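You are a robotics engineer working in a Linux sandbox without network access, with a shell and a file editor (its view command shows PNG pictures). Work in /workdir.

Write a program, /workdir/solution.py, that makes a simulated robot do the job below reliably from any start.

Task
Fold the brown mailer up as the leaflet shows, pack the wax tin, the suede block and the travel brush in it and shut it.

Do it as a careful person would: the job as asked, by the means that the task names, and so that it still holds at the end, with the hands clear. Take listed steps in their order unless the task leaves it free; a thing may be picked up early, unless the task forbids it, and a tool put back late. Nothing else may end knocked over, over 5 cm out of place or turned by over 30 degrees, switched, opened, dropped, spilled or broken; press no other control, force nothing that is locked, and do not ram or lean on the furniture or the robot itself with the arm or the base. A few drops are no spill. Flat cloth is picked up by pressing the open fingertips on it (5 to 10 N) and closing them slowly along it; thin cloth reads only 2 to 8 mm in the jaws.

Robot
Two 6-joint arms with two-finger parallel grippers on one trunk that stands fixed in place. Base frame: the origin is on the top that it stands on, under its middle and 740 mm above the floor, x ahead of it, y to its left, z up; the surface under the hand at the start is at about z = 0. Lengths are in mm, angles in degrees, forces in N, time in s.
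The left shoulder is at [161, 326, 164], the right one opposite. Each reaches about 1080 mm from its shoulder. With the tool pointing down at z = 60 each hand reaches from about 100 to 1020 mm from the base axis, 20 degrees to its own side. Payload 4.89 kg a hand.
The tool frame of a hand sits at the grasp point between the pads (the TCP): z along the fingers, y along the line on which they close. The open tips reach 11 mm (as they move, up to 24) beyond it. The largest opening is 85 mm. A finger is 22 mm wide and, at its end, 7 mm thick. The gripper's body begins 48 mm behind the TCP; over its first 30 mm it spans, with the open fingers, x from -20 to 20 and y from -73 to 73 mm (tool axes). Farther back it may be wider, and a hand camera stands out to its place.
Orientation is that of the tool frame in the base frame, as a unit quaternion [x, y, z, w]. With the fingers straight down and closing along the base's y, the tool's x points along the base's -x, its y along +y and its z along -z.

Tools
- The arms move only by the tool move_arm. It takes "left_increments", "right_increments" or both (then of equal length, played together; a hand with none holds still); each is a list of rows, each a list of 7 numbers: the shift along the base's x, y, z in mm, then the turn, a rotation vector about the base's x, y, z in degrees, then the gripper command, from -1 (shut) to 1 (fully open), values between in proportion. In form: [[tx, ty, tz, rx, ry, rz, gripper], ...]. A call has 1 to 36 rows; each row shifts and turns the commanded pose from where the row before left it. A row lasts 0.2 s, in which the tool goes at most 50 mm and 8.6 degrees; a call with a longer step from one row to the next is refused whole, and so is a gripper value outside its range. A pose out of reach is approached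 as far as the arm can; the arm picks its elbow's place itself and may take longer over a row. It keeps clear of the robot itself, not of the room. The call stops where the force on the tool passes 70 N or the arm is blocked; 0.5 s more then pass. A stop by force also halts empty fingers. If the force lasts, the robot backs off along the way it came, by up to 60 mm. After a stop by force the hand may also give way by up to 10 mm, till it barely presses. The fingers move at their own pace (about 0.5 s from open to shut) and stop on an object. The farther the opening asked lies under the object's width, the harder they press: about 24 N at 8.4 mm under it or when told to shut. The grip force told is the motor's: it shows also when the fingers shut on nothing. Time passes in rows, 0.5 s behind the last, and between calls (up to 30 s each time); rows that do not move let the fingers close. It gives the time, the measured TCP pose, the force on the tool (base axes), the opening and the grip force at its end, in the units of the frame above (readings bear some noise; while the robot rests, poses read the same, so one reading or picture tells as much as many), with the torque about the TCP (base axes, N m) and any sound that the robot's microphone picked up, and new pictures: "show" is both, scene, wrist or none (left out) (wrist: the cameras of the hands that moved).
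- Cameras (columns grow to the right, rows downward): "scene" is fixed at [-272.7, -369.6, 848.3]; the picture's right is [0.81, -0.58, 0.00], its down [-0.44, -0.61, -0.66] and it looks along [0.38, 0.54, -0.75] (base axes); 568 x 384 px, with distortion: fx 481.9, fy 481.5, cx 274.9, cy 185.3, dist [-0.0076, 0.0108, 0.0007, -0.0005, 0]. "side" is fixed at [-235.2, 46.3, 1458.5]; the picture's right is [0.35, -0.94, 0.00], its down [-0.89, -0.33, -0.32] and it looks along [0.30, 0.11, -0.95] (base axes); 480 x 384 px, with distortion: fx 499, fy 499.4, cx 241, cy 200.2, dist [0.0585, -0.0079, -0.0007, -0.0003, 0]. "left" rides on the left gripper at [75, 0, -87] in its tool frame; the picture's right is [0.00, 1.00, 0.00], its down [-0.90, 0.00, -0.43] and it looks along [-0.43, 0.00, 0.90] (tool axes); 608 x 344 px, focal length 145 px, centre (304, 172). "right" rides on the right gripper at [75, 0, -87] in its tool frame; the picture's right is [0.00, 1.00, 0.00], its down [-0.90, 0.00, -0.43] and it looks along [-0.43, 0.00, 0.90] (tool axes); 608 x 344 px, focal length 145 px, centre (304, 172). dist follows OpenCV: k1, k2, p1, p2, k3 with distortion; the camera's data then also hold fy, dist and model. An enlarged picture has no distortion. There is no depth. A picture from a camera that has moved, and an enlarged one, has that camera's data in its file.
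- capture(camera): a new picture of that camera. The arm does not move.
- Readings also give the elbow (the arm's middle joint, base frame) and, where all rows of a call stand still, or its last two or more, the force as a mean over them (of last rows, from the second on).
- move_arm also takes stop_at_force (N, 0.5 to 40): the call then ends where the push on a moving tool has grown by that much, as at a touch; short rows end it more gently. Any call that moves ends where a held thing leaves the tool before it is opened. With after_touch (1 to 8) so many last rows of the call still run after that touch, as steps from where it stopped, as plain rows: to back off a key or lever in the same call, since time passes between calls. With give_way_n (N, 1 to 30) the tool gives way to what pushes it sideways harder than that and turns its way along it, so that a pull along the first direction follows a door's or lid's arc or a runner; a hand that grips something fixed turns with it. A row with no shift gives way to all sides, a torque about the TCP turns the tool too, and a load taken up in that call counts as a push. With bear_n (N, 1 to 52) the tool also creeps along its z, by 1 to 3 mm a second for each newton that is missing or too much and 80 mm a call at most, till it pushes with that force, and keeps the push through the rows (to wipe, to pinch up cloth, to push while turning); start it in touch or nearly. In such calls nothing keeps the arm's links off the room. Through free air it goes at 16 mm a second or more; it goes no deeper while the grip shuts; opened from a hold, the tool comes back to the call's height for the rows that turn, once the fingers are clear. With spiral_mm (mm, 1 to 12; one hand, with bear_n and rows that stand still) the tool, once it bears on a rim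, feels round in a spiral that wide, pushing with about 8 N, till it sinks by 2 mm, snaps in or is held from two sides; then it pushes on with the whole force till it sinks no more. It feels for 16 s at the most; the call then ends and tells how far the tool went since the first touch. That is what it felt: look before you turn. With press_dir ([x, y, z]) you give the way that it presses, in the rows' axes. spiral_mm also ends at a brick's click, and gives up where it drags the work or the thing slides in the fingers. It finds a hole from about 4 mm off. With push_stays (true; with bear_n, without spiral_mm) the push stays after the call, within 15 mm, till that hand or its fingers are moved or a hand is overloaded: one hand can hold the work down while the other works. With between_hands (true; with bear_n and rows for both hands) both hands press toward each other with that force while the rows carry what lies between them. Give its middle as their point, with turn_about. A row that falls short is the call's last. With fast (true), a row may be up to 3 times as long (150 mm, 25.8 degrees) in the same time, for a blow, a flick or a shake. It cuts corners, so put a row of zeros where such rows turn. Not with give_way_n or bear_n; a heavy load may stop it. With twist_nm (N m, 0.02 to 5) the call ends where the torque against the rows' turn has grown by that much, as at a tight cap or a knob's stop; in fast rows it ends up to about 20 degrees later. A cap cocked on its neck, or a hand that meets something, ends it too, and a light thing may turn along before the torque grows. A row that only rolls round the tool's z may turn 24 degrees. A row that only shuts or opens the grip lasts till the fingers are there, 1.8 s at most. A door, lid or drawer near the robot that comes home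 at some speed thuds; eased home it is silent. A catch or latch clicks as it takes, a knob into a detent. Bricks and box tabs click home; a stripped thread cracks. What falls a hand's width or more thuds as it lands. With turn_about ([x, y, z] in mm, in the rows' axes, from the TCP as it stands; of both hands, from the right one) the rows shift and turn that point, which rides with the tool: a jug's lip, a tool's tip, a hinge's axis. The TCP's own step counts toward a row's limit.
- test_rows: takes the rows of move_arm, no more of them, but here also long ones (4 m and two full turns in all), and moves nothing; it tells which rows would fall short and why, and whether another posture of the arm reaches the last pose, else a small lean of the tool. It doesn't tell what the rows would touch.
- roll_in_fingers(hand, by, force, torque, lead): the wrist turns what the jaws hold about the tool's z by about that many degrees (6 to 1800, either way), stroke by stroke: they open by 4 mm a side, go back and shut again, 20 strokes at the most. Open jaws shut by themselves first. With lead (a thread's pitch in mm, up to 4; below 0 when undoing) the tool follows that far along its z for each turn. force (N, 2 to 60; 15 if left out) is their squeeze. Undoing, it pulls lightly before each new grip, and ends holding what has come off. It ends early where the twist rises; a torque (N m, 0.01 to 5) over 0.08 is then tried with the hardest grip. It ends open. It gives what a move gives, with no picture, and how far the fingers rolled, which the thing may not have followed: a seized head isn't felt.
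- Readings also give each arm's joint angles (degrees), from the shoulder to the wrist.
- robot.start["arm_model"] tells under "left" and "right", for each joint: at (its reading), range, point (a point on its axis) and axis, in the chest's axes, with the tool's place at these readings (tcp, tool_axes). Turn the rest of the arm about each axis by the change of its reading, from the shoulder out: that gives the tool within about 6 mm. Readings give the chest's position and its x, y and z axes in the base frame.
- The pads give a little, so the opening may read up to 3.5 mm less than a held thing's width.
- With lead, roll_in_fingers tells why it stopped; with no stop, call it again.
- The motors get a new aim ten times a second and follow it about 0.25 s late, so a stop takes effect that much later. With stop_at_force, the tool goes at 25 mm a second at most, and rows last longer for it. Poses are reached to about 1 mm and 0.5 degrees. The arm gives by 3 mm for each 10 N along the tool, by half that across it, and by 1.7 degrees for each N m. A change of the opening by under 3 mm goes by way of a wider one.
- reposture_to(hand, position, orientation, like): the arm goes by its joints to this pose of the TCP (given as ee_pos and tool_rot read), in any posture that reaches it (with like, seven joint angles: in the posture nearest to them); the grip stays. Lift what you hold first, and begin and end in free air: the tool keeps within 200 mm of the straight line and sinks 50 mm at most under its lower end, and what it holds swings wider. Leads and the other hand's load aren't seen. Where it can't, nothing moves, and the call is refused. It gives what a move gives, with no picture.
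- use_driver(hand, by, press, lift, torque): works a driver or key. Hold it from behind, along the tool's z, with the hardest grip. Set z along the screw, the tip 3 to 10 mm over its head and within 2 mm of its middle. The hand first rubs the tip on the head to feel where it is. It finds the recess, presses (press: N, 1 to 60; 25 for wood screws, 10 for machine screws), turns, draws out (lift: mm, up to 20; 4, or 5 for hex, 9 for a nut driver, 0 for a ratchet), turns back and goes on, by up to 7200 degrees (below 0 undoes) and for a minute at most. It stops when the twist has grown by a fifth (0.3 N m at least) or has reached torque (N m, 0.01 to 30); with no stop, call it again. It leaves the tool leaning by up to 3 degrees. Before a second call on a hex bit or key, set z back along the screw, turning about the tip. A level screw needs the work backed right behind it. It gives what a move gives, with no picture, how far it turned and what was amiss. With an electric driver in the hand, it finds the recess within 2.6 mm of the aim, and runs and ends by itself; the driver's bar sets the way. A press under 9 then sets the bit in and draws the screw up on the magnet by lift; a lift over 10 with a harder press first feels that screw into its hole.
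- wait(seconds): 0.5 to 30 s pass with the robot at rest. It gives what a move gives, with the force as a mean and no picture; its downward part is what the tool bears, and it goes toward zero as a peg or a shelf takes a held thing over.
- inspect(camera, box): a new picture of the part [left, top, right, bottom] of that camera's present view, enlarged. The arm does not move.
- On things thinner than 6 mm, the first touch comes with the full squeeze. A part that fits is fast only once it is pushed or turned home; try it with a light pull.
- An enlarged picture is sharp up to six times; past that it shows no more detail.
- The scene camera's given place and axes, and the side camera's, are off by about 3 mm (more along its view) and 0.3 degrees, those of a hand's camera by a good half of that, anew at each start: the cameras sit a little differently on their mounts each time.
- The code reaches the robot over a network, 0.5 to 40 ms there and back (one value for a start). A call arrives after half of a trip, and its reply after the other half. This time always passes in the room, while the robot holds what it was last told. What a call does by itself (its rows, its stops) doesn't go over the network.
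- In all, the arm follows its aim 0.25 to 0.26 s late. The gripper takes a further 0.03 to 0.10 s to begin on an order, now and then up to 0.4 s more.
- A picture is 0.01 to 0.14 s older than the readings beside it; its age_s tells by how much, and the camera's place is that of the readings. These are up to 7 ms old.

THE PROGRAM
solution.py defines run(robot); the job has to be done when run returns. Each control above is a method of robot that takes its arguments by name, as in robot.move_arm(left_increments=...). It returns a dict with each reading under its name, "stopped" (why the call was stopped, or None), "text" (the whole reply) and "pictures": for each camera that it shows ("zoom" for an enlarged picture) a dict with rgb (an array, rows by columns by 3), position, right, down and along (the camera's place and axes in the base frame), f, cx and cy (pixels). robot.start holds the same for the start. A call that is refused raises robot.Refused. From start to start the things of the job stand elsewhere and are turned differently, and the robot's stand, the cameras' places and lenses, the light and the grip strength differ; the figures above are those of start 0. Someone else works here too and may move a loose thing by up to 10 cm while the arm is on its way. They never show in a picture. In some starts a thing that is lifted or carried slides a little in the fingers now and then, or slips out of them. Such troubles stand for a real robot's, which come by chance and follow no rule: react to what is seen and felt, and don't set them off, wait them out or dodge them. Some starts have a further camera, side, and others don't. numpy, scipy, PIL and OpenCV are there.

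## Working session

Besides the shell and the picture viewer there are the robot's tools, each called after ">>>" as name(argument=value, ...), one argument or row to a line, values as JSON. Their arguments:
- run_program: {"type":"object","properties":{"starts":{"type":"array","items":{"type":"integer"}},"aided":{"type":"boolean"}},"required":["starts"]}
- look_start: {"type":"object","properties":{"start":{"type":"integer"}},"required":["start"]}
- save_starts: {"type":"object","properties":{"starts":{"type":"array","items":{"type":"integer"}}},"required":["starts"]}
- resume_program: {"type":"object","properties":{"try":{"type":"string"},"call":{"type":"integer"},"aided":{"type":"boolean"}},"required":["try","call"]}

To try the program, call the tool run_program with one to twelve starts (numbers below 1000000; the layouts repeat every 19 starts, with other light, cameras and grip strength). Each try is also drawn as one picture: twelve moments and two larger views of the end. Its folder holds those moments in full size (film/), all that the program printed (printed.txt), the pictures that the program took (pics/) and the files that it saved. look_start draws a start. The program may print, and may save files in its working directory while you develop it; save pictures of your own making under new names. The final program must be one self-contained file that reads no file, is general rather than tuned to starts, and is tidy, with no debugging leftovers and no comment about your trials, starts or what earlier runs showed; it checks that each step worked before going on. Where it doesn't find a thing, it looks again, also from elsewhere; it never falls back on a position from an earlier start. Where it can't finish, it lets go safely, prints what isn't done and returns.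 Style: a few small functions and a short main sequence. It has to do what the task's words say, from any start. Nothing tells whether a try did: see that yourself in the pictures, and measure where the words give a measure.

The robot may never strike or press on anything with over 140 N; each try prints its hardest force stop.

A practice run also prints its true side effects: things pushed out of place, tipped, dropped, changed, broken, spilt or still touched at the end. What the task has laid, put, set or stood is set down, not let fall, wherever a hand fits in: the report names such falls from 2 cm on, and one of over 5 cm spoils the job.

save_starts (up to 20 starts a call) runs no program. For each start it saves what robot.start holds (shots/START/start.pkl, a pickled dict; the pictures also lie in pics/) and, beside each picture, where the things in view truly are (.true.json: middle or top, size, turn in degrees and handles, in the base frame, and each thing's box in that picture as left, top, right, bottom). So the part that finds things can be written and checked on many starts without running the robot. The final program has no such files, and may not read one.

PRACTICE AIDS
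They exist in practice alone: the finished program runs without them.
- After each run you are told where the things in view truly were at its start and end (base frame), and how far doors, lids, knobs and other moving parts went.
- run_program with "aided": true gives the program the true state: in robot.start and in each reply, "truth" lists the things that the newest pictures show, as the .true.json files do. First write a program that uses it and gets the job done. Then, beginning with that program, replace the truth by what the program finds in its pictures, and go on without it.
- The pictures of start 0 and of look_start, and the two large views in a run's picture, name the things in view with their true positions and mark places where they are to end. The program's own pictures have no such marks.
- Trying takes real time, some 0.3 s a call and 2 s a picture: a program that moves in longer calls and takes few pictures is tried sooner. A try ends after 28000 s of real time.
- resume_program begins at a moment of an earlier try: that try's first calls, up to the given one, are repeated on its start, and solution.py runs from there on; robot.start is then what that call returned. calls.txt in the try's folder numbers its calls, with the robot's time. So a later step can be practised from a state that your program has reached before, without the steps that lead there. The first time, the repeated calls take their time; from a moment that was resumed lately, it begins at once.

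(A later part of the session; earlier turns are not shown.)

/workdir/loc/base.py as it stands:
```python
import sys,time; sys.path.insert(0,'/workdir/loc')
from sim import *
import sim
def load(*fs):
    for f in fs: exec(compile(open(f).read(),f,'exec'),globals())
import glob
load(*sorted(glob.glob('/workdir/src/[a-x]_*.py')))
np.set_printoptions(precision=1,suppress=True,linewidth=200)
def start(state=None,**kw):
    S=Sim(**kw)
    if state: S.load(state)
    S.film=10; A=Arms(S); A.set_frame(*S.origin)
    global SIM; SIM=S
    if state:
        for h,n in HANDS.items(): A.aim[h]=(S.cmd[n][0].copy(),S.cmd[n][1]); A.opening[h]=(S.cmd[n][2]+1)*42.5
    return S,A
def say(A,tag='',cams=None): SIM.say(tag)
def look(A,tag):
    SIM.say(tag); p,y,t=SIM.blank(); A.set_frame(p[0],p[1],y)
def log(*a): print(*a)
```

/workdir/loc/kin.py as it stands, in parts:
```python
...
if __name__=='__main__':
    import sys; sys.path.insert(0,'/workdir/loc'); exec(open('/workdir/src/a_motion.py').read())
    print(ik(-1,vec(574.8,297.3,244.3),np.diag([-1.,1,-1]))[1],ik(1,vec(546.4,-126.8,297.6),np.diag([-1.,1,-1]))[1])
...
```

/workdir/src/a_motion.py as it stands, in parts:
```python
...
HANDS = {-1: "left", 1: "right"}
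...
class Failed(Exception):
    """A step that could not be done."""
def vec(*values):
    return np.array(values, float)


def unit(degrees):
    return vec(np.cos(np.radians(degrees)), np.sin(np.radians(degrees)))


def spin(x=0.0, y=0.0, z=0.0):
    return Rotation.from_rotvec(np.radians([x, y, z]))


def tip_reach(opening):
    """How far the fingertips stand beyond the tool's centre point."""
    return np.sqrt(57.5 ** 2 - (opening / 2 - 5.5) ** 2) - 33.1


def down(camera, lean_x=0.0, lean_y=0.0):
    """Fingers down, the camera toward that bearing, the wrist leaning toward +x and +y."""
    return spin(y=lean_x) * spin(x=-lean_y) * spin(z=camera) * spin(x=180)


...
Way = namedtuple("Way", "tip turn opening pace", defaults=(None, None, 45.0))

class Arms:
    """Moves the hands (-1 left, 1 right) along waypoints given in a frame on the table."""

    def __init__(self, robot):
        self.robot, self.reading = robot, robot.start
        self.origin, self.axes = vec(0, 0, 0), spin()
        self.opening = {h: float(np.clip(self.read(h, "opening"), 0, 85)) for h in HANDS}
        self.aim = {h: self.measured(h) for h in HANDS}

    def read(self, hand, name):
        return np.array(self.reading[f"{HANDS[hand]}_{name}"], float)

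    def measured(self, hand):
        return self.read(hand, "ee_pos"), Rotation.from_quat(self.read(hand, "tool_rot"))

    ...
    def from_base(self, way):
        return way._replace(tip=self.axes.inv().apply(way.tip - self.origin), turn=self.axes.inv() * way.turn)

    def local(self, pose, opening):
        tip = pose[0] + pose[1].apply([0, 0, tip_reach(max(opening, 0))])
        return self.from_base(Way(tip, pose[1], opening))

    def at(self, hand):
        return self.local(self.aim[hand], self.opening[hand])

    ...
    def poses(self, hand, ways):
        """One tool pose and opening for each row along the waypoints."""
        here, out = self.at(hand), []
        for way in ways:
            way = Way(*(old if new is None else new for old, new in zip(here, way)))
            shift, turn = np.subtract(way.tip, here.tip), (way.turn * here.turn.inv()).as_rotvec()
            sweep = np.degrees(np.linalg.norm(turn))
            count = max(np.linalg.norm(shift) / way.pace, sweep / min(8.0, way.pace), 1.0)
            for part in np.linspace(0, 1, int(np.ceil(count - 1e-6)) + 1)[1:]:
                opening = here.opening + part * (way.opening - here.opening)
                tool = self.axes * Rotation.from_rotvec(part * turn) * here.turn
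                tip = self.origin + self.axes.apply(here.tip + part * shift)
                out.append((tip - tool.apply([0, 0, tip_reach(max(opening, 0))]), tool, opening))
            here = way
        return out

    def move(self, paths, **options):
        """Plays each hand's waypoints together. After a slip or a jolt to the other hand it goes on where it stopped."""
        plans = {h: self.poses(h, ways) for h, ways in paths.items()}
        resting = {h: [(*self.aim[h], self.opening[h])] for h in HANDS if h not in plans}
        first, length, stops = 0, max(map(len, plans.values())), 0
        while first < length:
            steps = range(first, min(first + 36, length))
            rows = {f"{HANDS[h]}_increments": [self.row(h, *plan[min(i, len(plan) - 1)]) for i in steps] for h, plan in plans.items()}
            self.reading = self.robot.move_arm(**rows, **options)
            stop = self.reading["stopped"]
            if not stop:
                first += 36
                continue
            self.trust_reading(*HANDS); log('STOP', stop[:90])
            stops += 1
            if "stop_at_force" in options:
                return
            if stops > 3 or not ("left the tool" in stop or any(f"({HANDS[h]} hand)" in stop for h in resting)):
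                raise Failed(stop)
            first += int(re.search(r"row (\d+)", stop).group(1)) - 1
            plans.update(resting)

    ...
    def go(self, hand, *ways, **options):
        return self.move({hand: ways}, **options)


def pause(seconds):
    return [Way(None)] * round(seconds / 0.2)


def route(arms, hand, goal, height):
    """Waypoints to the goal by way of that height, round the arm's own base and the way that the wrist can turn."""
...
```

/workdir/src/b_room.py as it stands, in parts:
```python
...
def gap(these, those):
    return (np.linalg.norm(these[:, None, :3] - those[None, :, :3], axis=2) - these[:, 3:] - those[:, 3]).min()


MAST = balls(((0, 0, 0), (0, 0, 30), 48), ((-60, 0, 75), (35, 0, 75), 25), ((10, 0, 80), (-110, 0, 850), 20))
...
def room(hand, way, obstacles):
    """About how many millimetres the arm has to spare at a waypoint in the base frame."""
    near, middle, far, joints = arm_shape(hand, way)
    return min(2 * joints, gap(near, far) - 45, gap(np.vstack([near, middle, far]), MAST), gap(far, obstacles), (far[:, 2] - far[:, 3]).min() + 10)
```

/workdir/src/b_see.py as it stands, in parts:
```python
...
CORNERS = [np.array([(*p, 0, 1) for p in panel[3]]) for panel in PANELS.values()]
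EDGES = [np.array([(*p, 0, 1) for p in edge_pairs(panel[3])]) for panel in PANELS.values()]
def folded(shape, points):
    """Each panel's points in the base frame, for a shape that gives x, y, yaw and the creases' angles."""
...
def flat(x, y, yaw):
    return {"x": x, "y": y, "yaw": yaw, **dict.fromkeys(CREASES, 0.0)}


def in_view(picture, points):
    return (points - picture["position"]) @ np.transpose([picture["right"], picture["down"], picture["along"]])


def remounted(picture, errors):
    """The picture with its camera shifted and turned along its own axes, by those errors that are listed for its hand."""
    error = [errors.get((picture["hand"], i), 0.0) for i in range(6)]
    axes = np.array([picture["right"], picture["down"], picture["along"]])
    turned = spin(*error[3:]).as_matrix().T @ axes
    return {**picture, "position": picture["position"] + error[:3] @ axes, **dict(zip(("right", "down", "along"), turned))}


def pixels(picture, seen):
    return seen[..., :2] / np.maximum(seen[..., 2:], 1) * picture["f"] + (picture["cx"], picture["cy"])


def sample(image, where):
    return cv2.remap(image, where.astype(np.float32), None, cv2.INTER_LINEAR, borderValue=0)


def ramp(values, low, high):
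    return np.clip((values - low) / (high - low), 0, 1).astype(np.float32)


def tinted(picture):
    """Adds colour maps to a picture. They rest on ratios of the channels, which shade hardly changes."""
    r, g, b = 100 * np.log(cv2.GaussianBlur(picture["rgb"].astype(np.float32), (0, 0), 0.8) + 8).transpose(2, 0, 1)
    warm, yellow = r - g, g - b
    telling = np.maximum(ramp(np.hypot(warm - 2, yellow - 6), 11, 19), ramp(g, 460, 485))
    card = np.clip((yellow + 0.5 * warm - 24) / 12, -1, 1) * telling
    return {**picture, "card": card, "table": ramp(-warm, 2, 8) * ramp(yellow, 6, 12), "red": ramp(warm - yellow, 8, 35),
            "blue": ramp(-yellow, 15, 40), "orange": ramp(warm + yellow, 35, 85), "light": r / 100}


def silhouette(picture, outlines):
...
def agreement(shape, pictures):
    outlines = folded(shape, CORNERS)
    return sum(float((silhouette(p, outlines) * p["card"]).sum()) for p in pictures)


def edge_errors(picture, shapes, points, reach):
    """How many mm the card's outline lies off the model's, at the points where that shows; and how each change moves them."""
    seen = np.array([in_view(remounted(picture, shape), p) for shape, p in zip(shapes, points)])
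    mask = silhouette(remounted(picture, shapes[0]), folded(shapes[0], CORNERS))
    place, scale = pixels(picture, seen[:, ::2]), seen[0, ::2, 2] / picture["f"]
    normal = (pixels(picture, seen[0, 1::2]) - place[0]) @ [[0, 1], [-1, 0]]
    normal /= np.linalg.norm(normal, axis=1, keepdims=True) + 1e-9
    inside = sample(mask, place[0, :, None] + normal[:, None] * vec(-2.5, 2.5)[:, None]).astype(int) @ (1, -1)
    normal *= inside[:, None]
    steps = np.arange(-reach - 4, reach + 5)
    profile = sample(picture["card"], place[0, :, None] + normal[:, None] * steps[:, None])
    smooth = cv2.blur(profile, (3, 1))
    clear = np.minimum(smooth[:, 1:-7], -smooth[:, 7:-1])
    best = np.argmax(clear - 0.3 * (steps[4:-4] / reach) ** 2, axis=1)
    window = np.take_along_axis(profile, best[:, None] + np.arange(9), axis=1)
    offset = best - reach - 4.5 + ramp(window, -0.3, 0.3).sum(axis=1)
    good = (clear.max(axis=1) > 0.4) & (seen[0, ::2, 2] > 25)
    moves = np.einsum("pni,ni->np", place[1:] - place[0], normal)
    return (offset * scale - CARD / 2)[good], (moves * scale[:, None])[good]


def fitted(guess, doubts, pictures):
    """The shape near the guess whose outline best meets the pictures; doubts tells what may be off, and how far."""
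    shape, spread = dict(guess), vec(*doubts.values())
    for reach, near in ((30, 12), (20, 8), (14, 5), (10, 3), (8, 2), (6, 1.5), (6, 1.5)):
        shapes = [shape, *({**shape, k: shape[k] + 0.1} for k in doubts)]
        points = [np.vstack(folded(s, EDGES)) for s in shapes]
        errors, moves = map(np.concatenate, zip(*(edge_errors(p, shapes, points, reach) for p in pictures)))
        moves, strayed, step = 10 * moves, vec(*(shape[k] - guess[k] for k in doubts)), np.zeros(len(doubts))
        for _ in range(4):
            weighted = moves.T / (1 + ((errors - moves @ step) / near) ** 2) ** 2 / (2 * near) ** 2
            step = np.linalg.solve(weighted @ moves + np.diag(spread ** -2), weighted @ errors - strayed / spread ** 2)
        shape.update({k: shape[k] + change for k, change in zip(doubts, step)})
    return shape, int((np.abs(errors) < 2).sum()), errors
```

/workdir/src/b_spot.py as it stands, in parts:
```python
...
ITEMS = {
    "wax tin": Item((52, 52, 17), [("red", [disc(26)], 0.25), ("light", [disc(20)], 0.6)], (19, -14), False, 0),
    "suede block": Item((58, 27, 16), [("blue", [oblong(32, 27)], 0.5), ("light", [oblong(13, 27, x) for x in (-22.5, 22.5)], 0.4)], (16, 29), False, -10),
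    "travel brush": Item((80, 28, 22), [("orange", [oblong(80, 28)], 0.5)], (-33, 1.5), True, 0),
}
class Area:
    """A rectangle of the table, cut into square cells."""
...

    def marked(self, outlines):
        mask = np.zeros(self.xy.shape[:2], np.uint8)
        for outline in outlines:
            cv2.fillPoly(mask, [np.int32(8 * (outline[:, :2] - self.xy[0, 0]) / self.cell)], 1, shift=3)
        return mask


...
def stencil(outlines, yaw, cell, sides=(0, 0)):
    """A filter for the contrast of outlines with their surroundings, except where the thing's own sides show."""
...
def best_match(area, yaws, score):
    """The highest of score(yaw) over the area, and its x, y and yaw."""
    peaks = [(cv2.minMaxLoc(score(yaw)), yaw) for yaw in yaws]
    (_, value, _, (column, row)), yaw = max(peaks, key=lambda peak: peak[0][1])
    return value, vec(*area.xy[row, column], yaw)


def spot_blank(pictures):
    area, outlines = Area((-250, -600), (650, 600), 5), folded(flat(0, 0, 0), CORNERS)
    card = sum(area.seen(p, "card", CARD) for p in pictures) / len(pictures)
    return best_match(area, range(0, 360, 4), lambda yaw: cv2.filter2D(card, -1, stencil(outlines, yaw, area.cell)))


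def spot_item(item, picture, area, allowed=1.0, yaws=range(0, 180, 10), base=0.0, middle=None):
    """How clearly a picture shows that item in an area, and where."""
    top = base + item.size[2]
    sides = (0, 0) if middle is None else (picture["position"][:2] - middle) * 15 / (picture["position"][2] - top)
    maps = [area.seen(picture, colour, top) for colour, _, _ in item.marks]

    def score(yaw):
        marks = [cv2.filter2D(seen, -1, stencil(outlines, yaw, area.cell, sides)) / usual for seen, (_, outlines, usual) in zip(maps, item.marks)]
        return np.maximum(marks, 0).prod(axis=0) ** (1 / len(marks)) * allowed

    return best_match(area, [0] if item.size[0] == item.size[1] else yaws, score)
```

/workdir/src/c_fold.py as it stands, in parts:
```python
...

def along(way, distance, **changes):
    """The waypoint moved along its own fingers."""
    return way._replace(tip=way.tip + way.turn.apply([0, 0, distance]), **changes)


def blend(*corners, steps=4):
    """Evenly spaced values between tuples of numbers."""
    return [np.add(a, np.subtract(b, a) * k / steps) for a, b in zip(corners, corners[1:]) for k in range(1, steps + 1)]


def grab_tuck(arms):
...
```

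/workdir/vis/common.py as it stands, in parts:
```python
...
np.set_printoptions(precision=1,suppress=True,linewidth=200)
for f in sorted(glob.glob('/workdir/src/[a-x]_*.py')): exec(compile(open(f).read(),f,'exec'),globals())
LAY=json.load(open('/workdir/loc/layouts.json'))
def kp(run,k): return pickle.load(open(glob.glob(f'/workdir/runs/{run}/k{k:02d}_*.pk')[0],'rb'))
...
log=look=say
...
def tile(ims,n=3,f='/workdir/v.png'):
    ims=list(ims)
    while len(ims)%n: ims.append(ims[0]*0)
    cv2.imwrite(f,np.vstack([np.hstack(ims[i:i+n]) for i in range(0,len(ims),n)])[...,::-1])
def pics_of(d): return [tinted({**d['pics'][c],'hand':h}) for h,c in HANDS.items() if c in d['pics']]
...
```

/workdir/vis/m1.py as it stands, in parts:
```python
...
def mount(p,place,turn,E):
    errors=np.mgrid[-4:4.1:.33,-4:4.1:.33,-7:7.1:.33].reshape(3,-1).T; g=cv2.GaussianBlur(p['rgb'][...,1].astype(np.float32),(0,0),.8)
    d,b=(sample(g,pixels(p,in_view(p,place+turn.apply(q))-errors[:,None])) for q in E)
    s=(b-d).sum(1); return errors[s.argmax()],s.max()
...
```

```bash
cd /workdir; cp -r src src_old; sed -i "s#/workdir/src/#/workdir/src_old/#" loc/base.py
python3 - <<'E'
import re
def sub(f,a,b):
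    s=open(f).read(); assert a in s,(f,a); open(f,'w').write(s.replace(a,b))
f='src/a_motion.py'
sub(f,"; log('STOP', stop[:90])","")
sub(f,'''        for way in ways:
            way = Way(*(old''','''        for way in ways:
            if way.tip is None and way.opening is not None:
                way = along(here, tip_reach(way.opening) - tip_reach(here.opening), opening=way.opening)
            way = Way(*(old''')
sub(f,'''class Arms:''','''def along(way, distance, **changes):
    """The waypoint moved along its own fingers."""
    return way._replace(tip=way.tip + way.turn.apply([0, 0, distance]), **changes)


def above(way, height, **changes):
    return way._replace(tip=way.tip + [0, 0, height], **changes)


class Arms:''')
sub(f,"tip_reach(max(opening, 0))","tip_reach(opening)")
sub(f,'''def spin(''','''def wrap(degrees, period=360):
    return (degrees + period / 2) % period - period / 2


def spin(''')
open(f,'a').write('''

def rise(arms, height, *hands):
    """Lifts the hands straight up, if they are lower than that."""
    arms.move({h: [Way(vec(*arms.at(h).tip[:2], max(height, arms.at(h).tip[2])))] for h in hands})


def stand_by(arms, hand):
    goal = arms.from_base(Way(vec(340, -hand * 250, 280), down(180), 0))
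    if np.linalg.norm(goal.tip - arms.at(hand).tip) > 20:
        arms.go(hand, *route(arms, hand, goal, 280))


def let_go(arms):
    """Sets down or frees whatever the hands hold, and lifts them off the work."""
    for hand in HANDS:
        width = float(arms.read(hand, "opening"))
        if width > arms.opening[hand] + 1:
            if width > 18:
                arms.go(hand, Way(arms.at(hand).tip * [1, 1, 0], pace=5), stop_at_force=5)
            arms.go(hand, Way(None, opening=min(85, width + 18)), *pause(0.4))
        if arms.at(hand).tip[2] < 100:
            arms.go(hand, along(arms.at(hand), -45, pace=15))
    rise(arms, 130, *HANDS)
''')
f='src/b_room.py'
sub(f,'''    return min(2 * joints, gap(near, far) - 45, gap(np.vstack([near, middle, far]), MAST), gap(far, obstacles), (far[:, 2] - far[:, 3]).min() + 10)''',
'''    whole = np.vstack([near, middle, far])
    return min(2 * joints, gap(near, far) - 45, gap(whole, MAST), gap(whole, obstacles),
               (far[:, 2] - far[:, 3]).min() + 10, 690 - (far[:, 0] + far[:, 3]).max())


def roomiest(options, room_of, enough):
    """The first option that has room enough, else the one with the most."""
    tried = []
    for option in options:
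        tried.append((room_of(option), option))
        if tried[-1][0] >= enough:
            break
    return max(tried, key=lambda pair: pair[0])[1]''')
f='src/b_see.py'
s=open(f).read()
a=s.index('def remounted'); b=s.index('def pixels')
s=s[:a]+s[b:]
s=s.replace('''def in_view(picture, points):
    return (points - picture["position"]) @ np.transpose([picture["right"], picture["down"], picture["along"]])
''','''def camera_axes(picture):
    return np.array([picture["right"], picture["down"], picture["along"]])


def in_view(picture, points):
    return (points - picture["position"]) @ camera_axes(picture).T
''')
s=s.replace('''def tinted(''','''# Edges of the open gripper in its own camera's view, in the tool frame: two ends, and a step toward the background.
GRIPPER_EDGES = (((-10.4, 42.6, 5), (-10.4, 42.6, -25), (0, -0.9, 0)), ((11.6, 43.6, 8.1), (11.6, 48, 8.1), (0, 0, 0.9)),
                 ((12.6, 8, -49.4), (12.6, 12, -49.4), (0, 0, 0.45)))


def mount_error(picture, place, turn):
    """How far a hand's camera sits off its given place, along its own axes, from where it sees the dark gripper."""
    errors = np.mgrid[-4:4:25j, -4:4:25j, -7:7:43j].reshape(3, -1).T
    green, contrast = cv2.GaussianBlur(picture["rgb"][..., 1].astype(np.float32), (0, 0), 0.8), 0
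    for side in (-1, 1):
        points = np.vstack([(np.linspace(a, b, 5) + np.multiply(step, side)) * (1, y, 1) for a, b, step in GRIPPER_EDGES for y in (-1, 1)])
        contrast += side * sample(green, pixels(picture, in_view(picture, place + turn.apply(points)) - errors[:, None])).sum(axis=1)
    return errors[np.argmax(contrast - (errors ** 2).sum(axis=1))]


def tinted(''')
s=s.replace('''    seen = np.array([in_view(remounted(picture, shape), p) for shape, p in zip(shapes, points)])
    mask = silhouette(remounted(picture, shapes[0]), folded(shapes[0], CORNERS))
''','''    seen, mask = in_view(picture, points), silhouette(picture, folded(shape, CORNERS))
''').replace("def edge_errors(picture, shapes, points, reach)","def edge_errors(picture, shape, points, reach)")
s=s.replace('''        shapes = [shape, *({**shape, k: shape[k] + 0.1} for k in doubts)]
        points = [np.vstack(folded(s, EDGES)) for s in shapes]
        errors, moves = map(np.concatenate, zip(*(edge_errors(p, shapes, points, reach) for p in pictures)))''','''        points = np.array([np.vstack(folded(s, EDGES)) for s in (shape, *({**shape, k: shape[k] + 0.1} for k in doubts))])
        errors, moves = map(np.concatenate, zip(*(edge_errors(p, shape, points, reach) for p in pictures)))''')
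s=s.replace("    return shape, int((np.abs(errors) < 2).sum()), errors","    return shape, errors")
s=s.replace('"table": ramp(-warm, 2, 8) * ramp(yellow, 6, 12)','"table": ramp(-warm, 0, 6) * ramp(yellow + 0.4 * warm, -2, 4) * ramp(g, 385, 400)')
open(f,'w').write(s)
f='src/b_spot.py'
s=open(f).read(); a=s.index('def spot_item')
s=s[:a]+'''def spot_item(item, pictures, area, allowed, base=0.0, near=None):
    """How clearly the pictures show that item in an area, and where. With a pose near the true one it is more exact."""
    top = base + item.size[2]
    sides = (0, 0) if near is None else (pictures[0]["position"][:2] - near[:2]) * 15 / (pictures[0]["position"][2] - top)
    maps = [sum(area.seen(p, colour, top) for p in pictures) / len(pictures) for colour, _, _ in item.marks]

    def score(yaw):
        marks = [cv2.filter2D(seen, -1, stencil(outlines, yaw, area.cell, sides)) / usual for seen, (_, outlines, usual) in zip(maps, item.marks)]
        return np.maximum(marks, 0).prod(axis=0) ** (1 / len(marks)) * allowed

    yaws = range(0, 180, 10) if near is None else near[2] + np.arange(-12, 13, 1.5)
    return best_match(area, [0] if item.size[0] == item.size[1] else yaws, score)
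'''
s=s.replace('''    def marked(self, outlines):''','''    def distance(self, point):
        return np.linalg.norm(self.xy - point[:2], axis=2)

    def clearance(self, mask):
        """Each cell's distance to the nearest marked one."""
        return cv2.distanceTransform(np.uint8(mask == 0), cv2.DIST_L2, 5) * self.cell

    def marked(self, outlines):''')
open(f,'w').write(s)
E
cat > src/b_track.py <<'E'


class Table(Area):
    """A map of the table top: how far it reaches, where it is bare, and what stands on it."""

    def __init__(self, pictures, shape):
        super().__init__((-200, -800), (760, 800), 5)
        seen = np.max([self.seen(p, "table", 0) for p in pictures], axis=0) > 0.5
        seen = (self.clearance(self.clearance(~seen) > 10) <= 10) | self.marked(folded(shape, CORNERS))
        columns, rows = (np.flatnonzero(counts > 0.3 * counts.max()) for counts in (seen.sum(axis=0), seen.sum(axis=1)))
        self.top = np.zeros(seen.shape, bool)
        self.top[rows[0]:rows[-1], columns[0]:columns[-1]] = True
        self.edge = self.xy[0, columns[-1], 0]
        covered = self.top & (seen == 0) & (self.xy[..., 0] > 280)
        self.tall = covered & (self.clearance(self.clearance(~covered) > 50) < 75)
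        rim = self.xy[self.tall & (self.clearance(~self.tall) < 40)][::60]
        self.standing = [(*xy, z, 25) for xy in rim for z in (30, 100, 170, 240)]


# Places from which the hands look over the table: ahead, aside, up, and the wrist's lean.
VIEWS = (((270, 150, 300, 25), (360, 330, 310, 35)), ((340, 110, 330, 38), (400, 430, 330, 15)))
SWAYING = {"front": 2, "back": 3, "lid": 4, "tuck": 4, **{f"{side} {part}": 4 for side in HANDS.values() for part in ("front ear", "back ear", "wing")}}


class Eyes:
    """Keeps track of the table, the mailer and the items with the cameras on the hands."""

    def __init__(self, arms):
        self.arms, self.items = arms, {}
        self.mount = {h: mount_error(arms.reading["pictures"][name], *arms.measured(h)) for h, name in HANDS.items()}
        self.shape = self.seen = self.table = None

    def picture(self, hand):
        picture = self.arms.robot.capture(camera=HANDS[hand])["pictures"][HANDS[hand]]
        return tinted({**picture, "position": picture["position"] + self.mount[hand] @ camera_axes(picture)})

    def overview(self, views):
        pictures, arms = [], self.arms
        for x, y, z, lean in views:
            arms.move({h: route(arms, h, arms.from_base(Way(vec(x, -h * y, z), down(180, lean), 0)), 330) for h in HANDS})
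            pictures += [self.picture(h) for h in HANDS]
        return pictures

    def survey(self):
        """Finds the flat blank, maps the table and finds the items."""
        pictures = []
        for views in VIEWS:
            pictures += self.overview(views)
            score, pose = spot_blank(pictures)
            if score > 0.6:
                self.shape = flat(*pose)
                self.follow(pictures=pictures)
                self.table = Table(pictures, self.shape)
                for name in ITEMS:
                    self.search(name, pictures)
                return
        raise Failed("the mailer is not to be seen")

    def pose(self):
        return vec(self.shape["x"], self.shape["y"], wrap(self.shape["yaw"]))

    def follow(self, angles=(), pictures=None):
        """Measures the mailer afresh, after a step that was to bring creases to these angles; the hands' frame goes with it."""
        pictures, angles = pictures or [self.picture(h) for h in HANDS], dict(angles)
        blends = {part: {**self.shape, **{k: part * v + (1 - part) * self.shape[k] for k, v in angles.items()}} for part in np.arange(0, 1.15, 0.1)}
        self.shape = blends[max(blends, key=lambda part: agreement(blends[part], pictures) - 25 * abs(part - 1))]
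        doubts = {"x": 6, "y": 6, "yaw": 3, **{k: v for k, v in SWAYING.items() if abs(self.shape[k]) > 5}, **dict.fromkeys(angles, 6)}
        self.seen, errors = fitted(self.shape, doubts, pictures)
        if (np.abs(errors) < 2.5).sum() < max(40, len(errors) / 2):
            self.seen, errors = fitted(shifted_onto(self.shape, pictures), doubts, pictures)
        if len(errors) > 30:
            self.shape.update({k: self.seen[k] for k in ("x", "y", "yaw")})
        self.arms.set_frame(*self.pose())
        return self.seen

    def apart(self, name, area):
        """The cells of an area that the other items leave."""
        return np.all([area.distance(area.xy[0, 0]) >= 0, *(area.distance(pose) > 24 for other, pose in self.items.items() if other != name)], axis=0)

    def search(self, name, pictures=None):
        """Looks for an item all over the table, from other places too if need be."""
        allowed = self.table.top & ~self.table.tall & self.apart(name, self.table)
        for views in VIEWS * 2:
            score, pose = spot_item(ITEMS[name], pictures or self.overview(views), self.table, allowed)
            if score > 0.15:
                self.items[name] = pose
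                return
            pictures = None
        raise Failed(f"the {name} is not to be seen")

    def close_look(self, name, picture, near, reach, base=0.0):
        """The exact pose of an item that lies within that reach of a place, or None."""
        wide = Area(near[:2] - reach - 60, near[:2] + reach + 60, 2.5)
        likely = self.apart(name, wide) * (wide.distance(near) < reach) * (1 - wide.distance(near) / 400)
        pose = spot_item(ITEMS[name], [picture], wide, likely, base)[1]
        narrow = Area(pose[:2] - 70, pose[:2] + 70, 1)
        score, pose = spot_item(ITEMS[name], [picture], narrow, narrow.distance(pose) < 14, base, pose)
        return pose if score > 0.4 else None

    def obstacles(self, name=None):
        """Balls for what stands on the table, the mailer's raised panels and the other items."""
        found = [*self.table.standing, *((*p, 3) for p in np.vstack(folded(self.shape, EDGES))[::4] if p[2] > 8)]
        for other, pose in self.items.items():
            length, width, _ = ITEMS[other].size
            if other != name:
                found += [(*(pose[:2] + part * (length - width) * unit(pose[2])), 10, width / 2) for part in (-0.5, 0, 0.5)]
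        return np.array(found)
E
cat >> src/b_see.py <<'E'


def shifted_onto(shape, pictures):
    """Slides and turns a shape till it covers the card in the pictures best."""
    for step in (40, 40, 25, 25, 15, 15, 8, 8, 4):
        for key, size in (("x", step), ("y", step), ("yaw", step / 4)):
            shape = max(({**shape, key: shape[key] + way * size} for way in (0, -1, 1)), key=lambda s: agreement(s, pictures))
    return shape
E
cd vis; cat > s4.py <<'E'
from common import *
class FakeArms:
    def set_frame(s,*a): pass
ims=[]
for s in(19,20,27,30,31,32,33,35):
    L=LAY[str(s%19)]; run=f'031_start{s}'; k=kp(run,1); E=Eyes.__new__(Eyes); E.arms=FakeArms(); E.items={}; m={}
    for h,c in HANDS.items():
        j=json.load(open(f'/workdir/runs/{run}/pics/000_{c}.json')); p={**{a:np.array(b) for a,b in j.items()},'rgb':cv2.imread(f'/workdir/runs/{run}/pics/000_{c}.png')[...,::-1]}
        q=k['pics'][c]; pl,t=k['hands'][h][:2]; M=camera_axes
        m[h]=mount_error(p,p['position']+M(p).T@M(q)@(pl-q['position']),Rotation.from_matrix(M(p).T@M(q))*t)
    ps=[{**p,'position':p['position']+m[p['hand']]@camera_axes(p)} for p in pics_of(k)+pics_of(kp(run,2))]; t=time.time()
    E.overview=lambda v:ps; sc=[]; si=spot_item
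    def spot_item(it,p,area,allowed,*a):
        r=si(it,p,area,allowed,*a); sc.append((r[0],si(it,p,area,allowed&(area.distance(r[1])>40))[0])); return r
    E.survey(); spot_item=si; e=E.pose()-L['box']
    print(s,e,E.table.edge,len(E.table.standing),*(f"| {a:.2f} x{b:.2f} {(E.items[n]-L[k])[:2].round().astype(int)}" for (a,b),n,k in zip(sc,ITEMS,('tin','block','brush'))),f'{time.time()-t:.1f}s')
    T=E.table; im=np.dstack([T.marked(folded(E.shape,CORNERS))*200,T.top*80+np.max([T.seen(p,'table',0) for p in ps],0)*100,T.tall*255]).astype(np.uint8); ims.append(im[::-1])
tile(ims,8)
E
python3 s4.py
```

```text
Traceback (most recent call last):
  File "/workdir/vis/s4.py", line 9, in <module>
    q=k['pics'][c]; pl,t=k['hands'][h][:2]; M=camera_axes
                         ~^^^^^^^^^
KeyError: 'hands'
```

View /workdir/v.png

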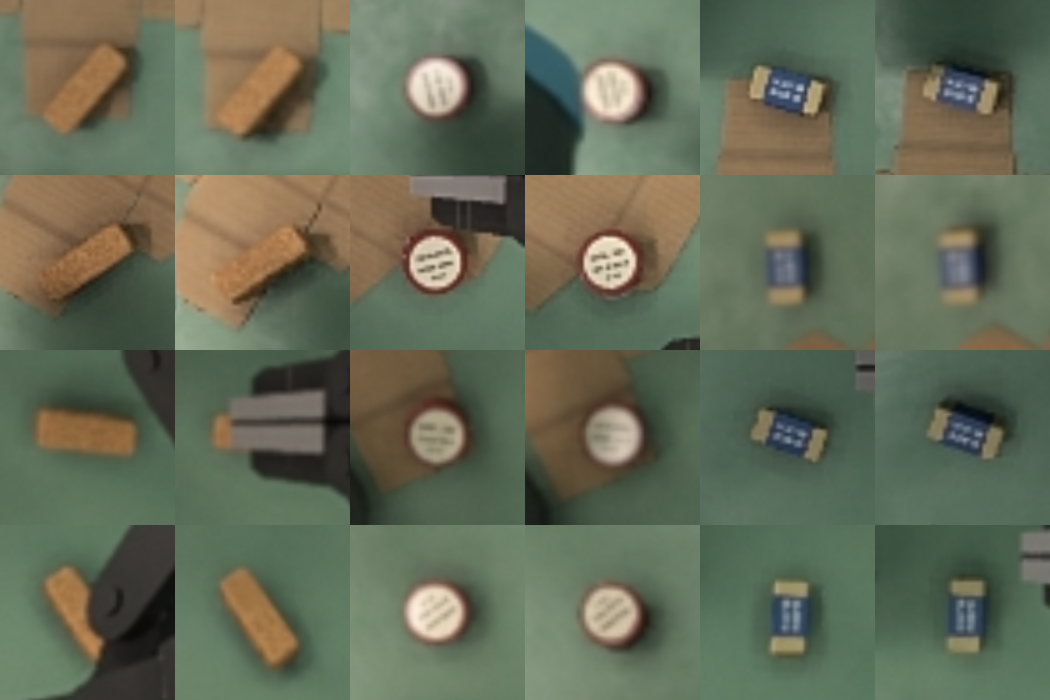

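```bash
cd /workdir/vis; python3 - <<'E'
s=open('s4.py').read(); a=s.index("    for h,c in HANDS"); b=s.index("    ps=[")
open('s4.py','w').write(s[:a]+"    m={h:vec(0,0,0) for h in HANDS}\n"+s[b:])
E
python3 s4.py
```

```text
19 [ 2.2 -4.2 -0.1] 680 92 1.9s
20 [-0.  -3.6  0.4] 680 156 1.9s
27 [-0.   3.2 -0.5] 670 144 2.1s
30 [-2.1 -2.3  0.3] 320 0 2.2s
31 [-2.6 -2.8 -0. ] 670 124 2.1s
32 [-3.  -1.1 -0.5] 670 172 1.8s
33 [-0.1 -2.9 -0.7] 320 0 2.0s
35 [-0.4  0.1 -0.4] 275 0 2.3s/workdir/src/b_spot.py:37: RuntimeWarning: overflow encountered in multiply
  return cv2.distanceTransform(np.uint8(mask == 0), cv2.DIST_L2, 5) * self.cell
```

View /workdir/v.png

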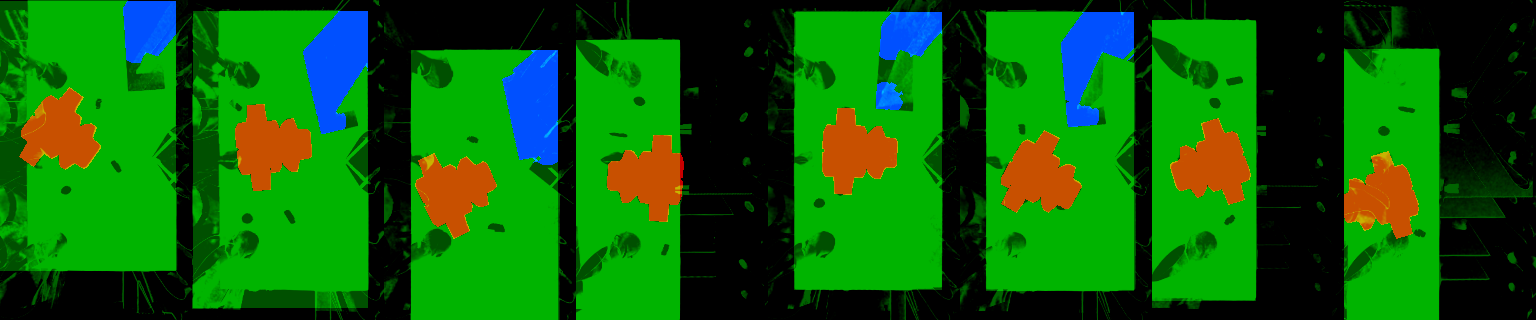

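```bash
cd /workdir; python3 - <<'E'
def sub(f,a,b):
    s=open(f).read(); assert a in s,(f,a); open(f,'w').write(s.replace(a,b))
f='src/b_track.py'
sub(f,'''        covered = self.top & (seen == 0) & (self.xy[..., 0] > 280)
        self.tall = covered & (self.clearance(self.clearance(~covered) > 50) < 75)
''','''        covered = self.top & (seen == 0) & (self.xy[..., 0] > 280)
        _, patches, sizes, _ = cv2.connectedComponentsWithStats(np.uint8(covered))
        self.tall = self.clearance(self.clearance(covered & (sizes[patches, 4] > 1000)) > 50) > 50
''')
sub(f,"seen = (self.clearance(self.clearance(~seen) > 10) <= 10) | self.marked(folded(shape, CORNERS))","seen = (self.clearance(self.clearance(~seen) > 15) <= 15) | self.marked(folded(shape, CORNERS))")
sub('src/b_spot.py',"return cv2.distanceTransform(np.uint8(mask == 0), cv2.DIST_L2, 5) * self.cell","return np.minimum(cv2.distanceTransform(np.uint8(mask == 0), cv2.DIST_L2, 5), 1000) * self.cell")
sub('vis/s4.py',"    E.survey(); spot_item=si;","    common.spot_item=spy; E.survey(); common.spot_item=si;")
sub('vis/s4.py',"def spot_item(","def spy(")
sub('vis/s4.py',"from common import *","from common import *\nimport common")
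E
cd vis; python3 s4.py
```

```text
19 [ 2.2 -4.2 -0.1] 680 112 | 0.34 x0.05 [ 2 -2] | 0.24 x0.00 [-1 -5] | 0.89 x0.38 [ 1 -4] 2.4s
20 [-0.  -3.6  0.4] 680 236 | 0.44 x0.09 [4 1] | 0.25 x0.00 [ 1 -9] | 1.17 x0.49 [1 3] 2.5s
27 [-0.   3.2 -0.5] 670 156 | 0.50 x0.06 [ 1 10] | 0.36 x0.02 [-1  4] | 0.73 x0.29 [-2 10] 2.6s
30 [-2.1 -2.3  0.3] 320 0 | 0.57 x0.05 [-2 -7] | 0.29 x0.00 [-3 -6] | 1.24 x0.48 [-2 -4] 2.2s
31 [-2.6 -2.8 -0. ] 670 152 | 0.57 x0.12 [3 3] | 0.41 x0.00 [-4 -5] | 0.72 x0.35 [-2  0] 1.8s
32 [-3.  -1.1 -0.5] 670 180 | 0.50 x0.06 [0 1] | 0.32 x0.00 [ 0 -2] | 0.84 x0.41 [-2 -2] 2.1s
33 [-0.1 -2.9 -0.7] 320 0 | 0.48 x0.11 [  3 -11] | 0.37 x0.07 [-4  1] | 0.86 x0.30 [-2 -9] 2.3s
35 [-0.4  0.1 -0.4] 275 0 | 0.33 x0.01 [ 0 -6] | 0.36 x0.00 [1 9] | 0.94 x0.33 [ 2 -7] 2.3s
```

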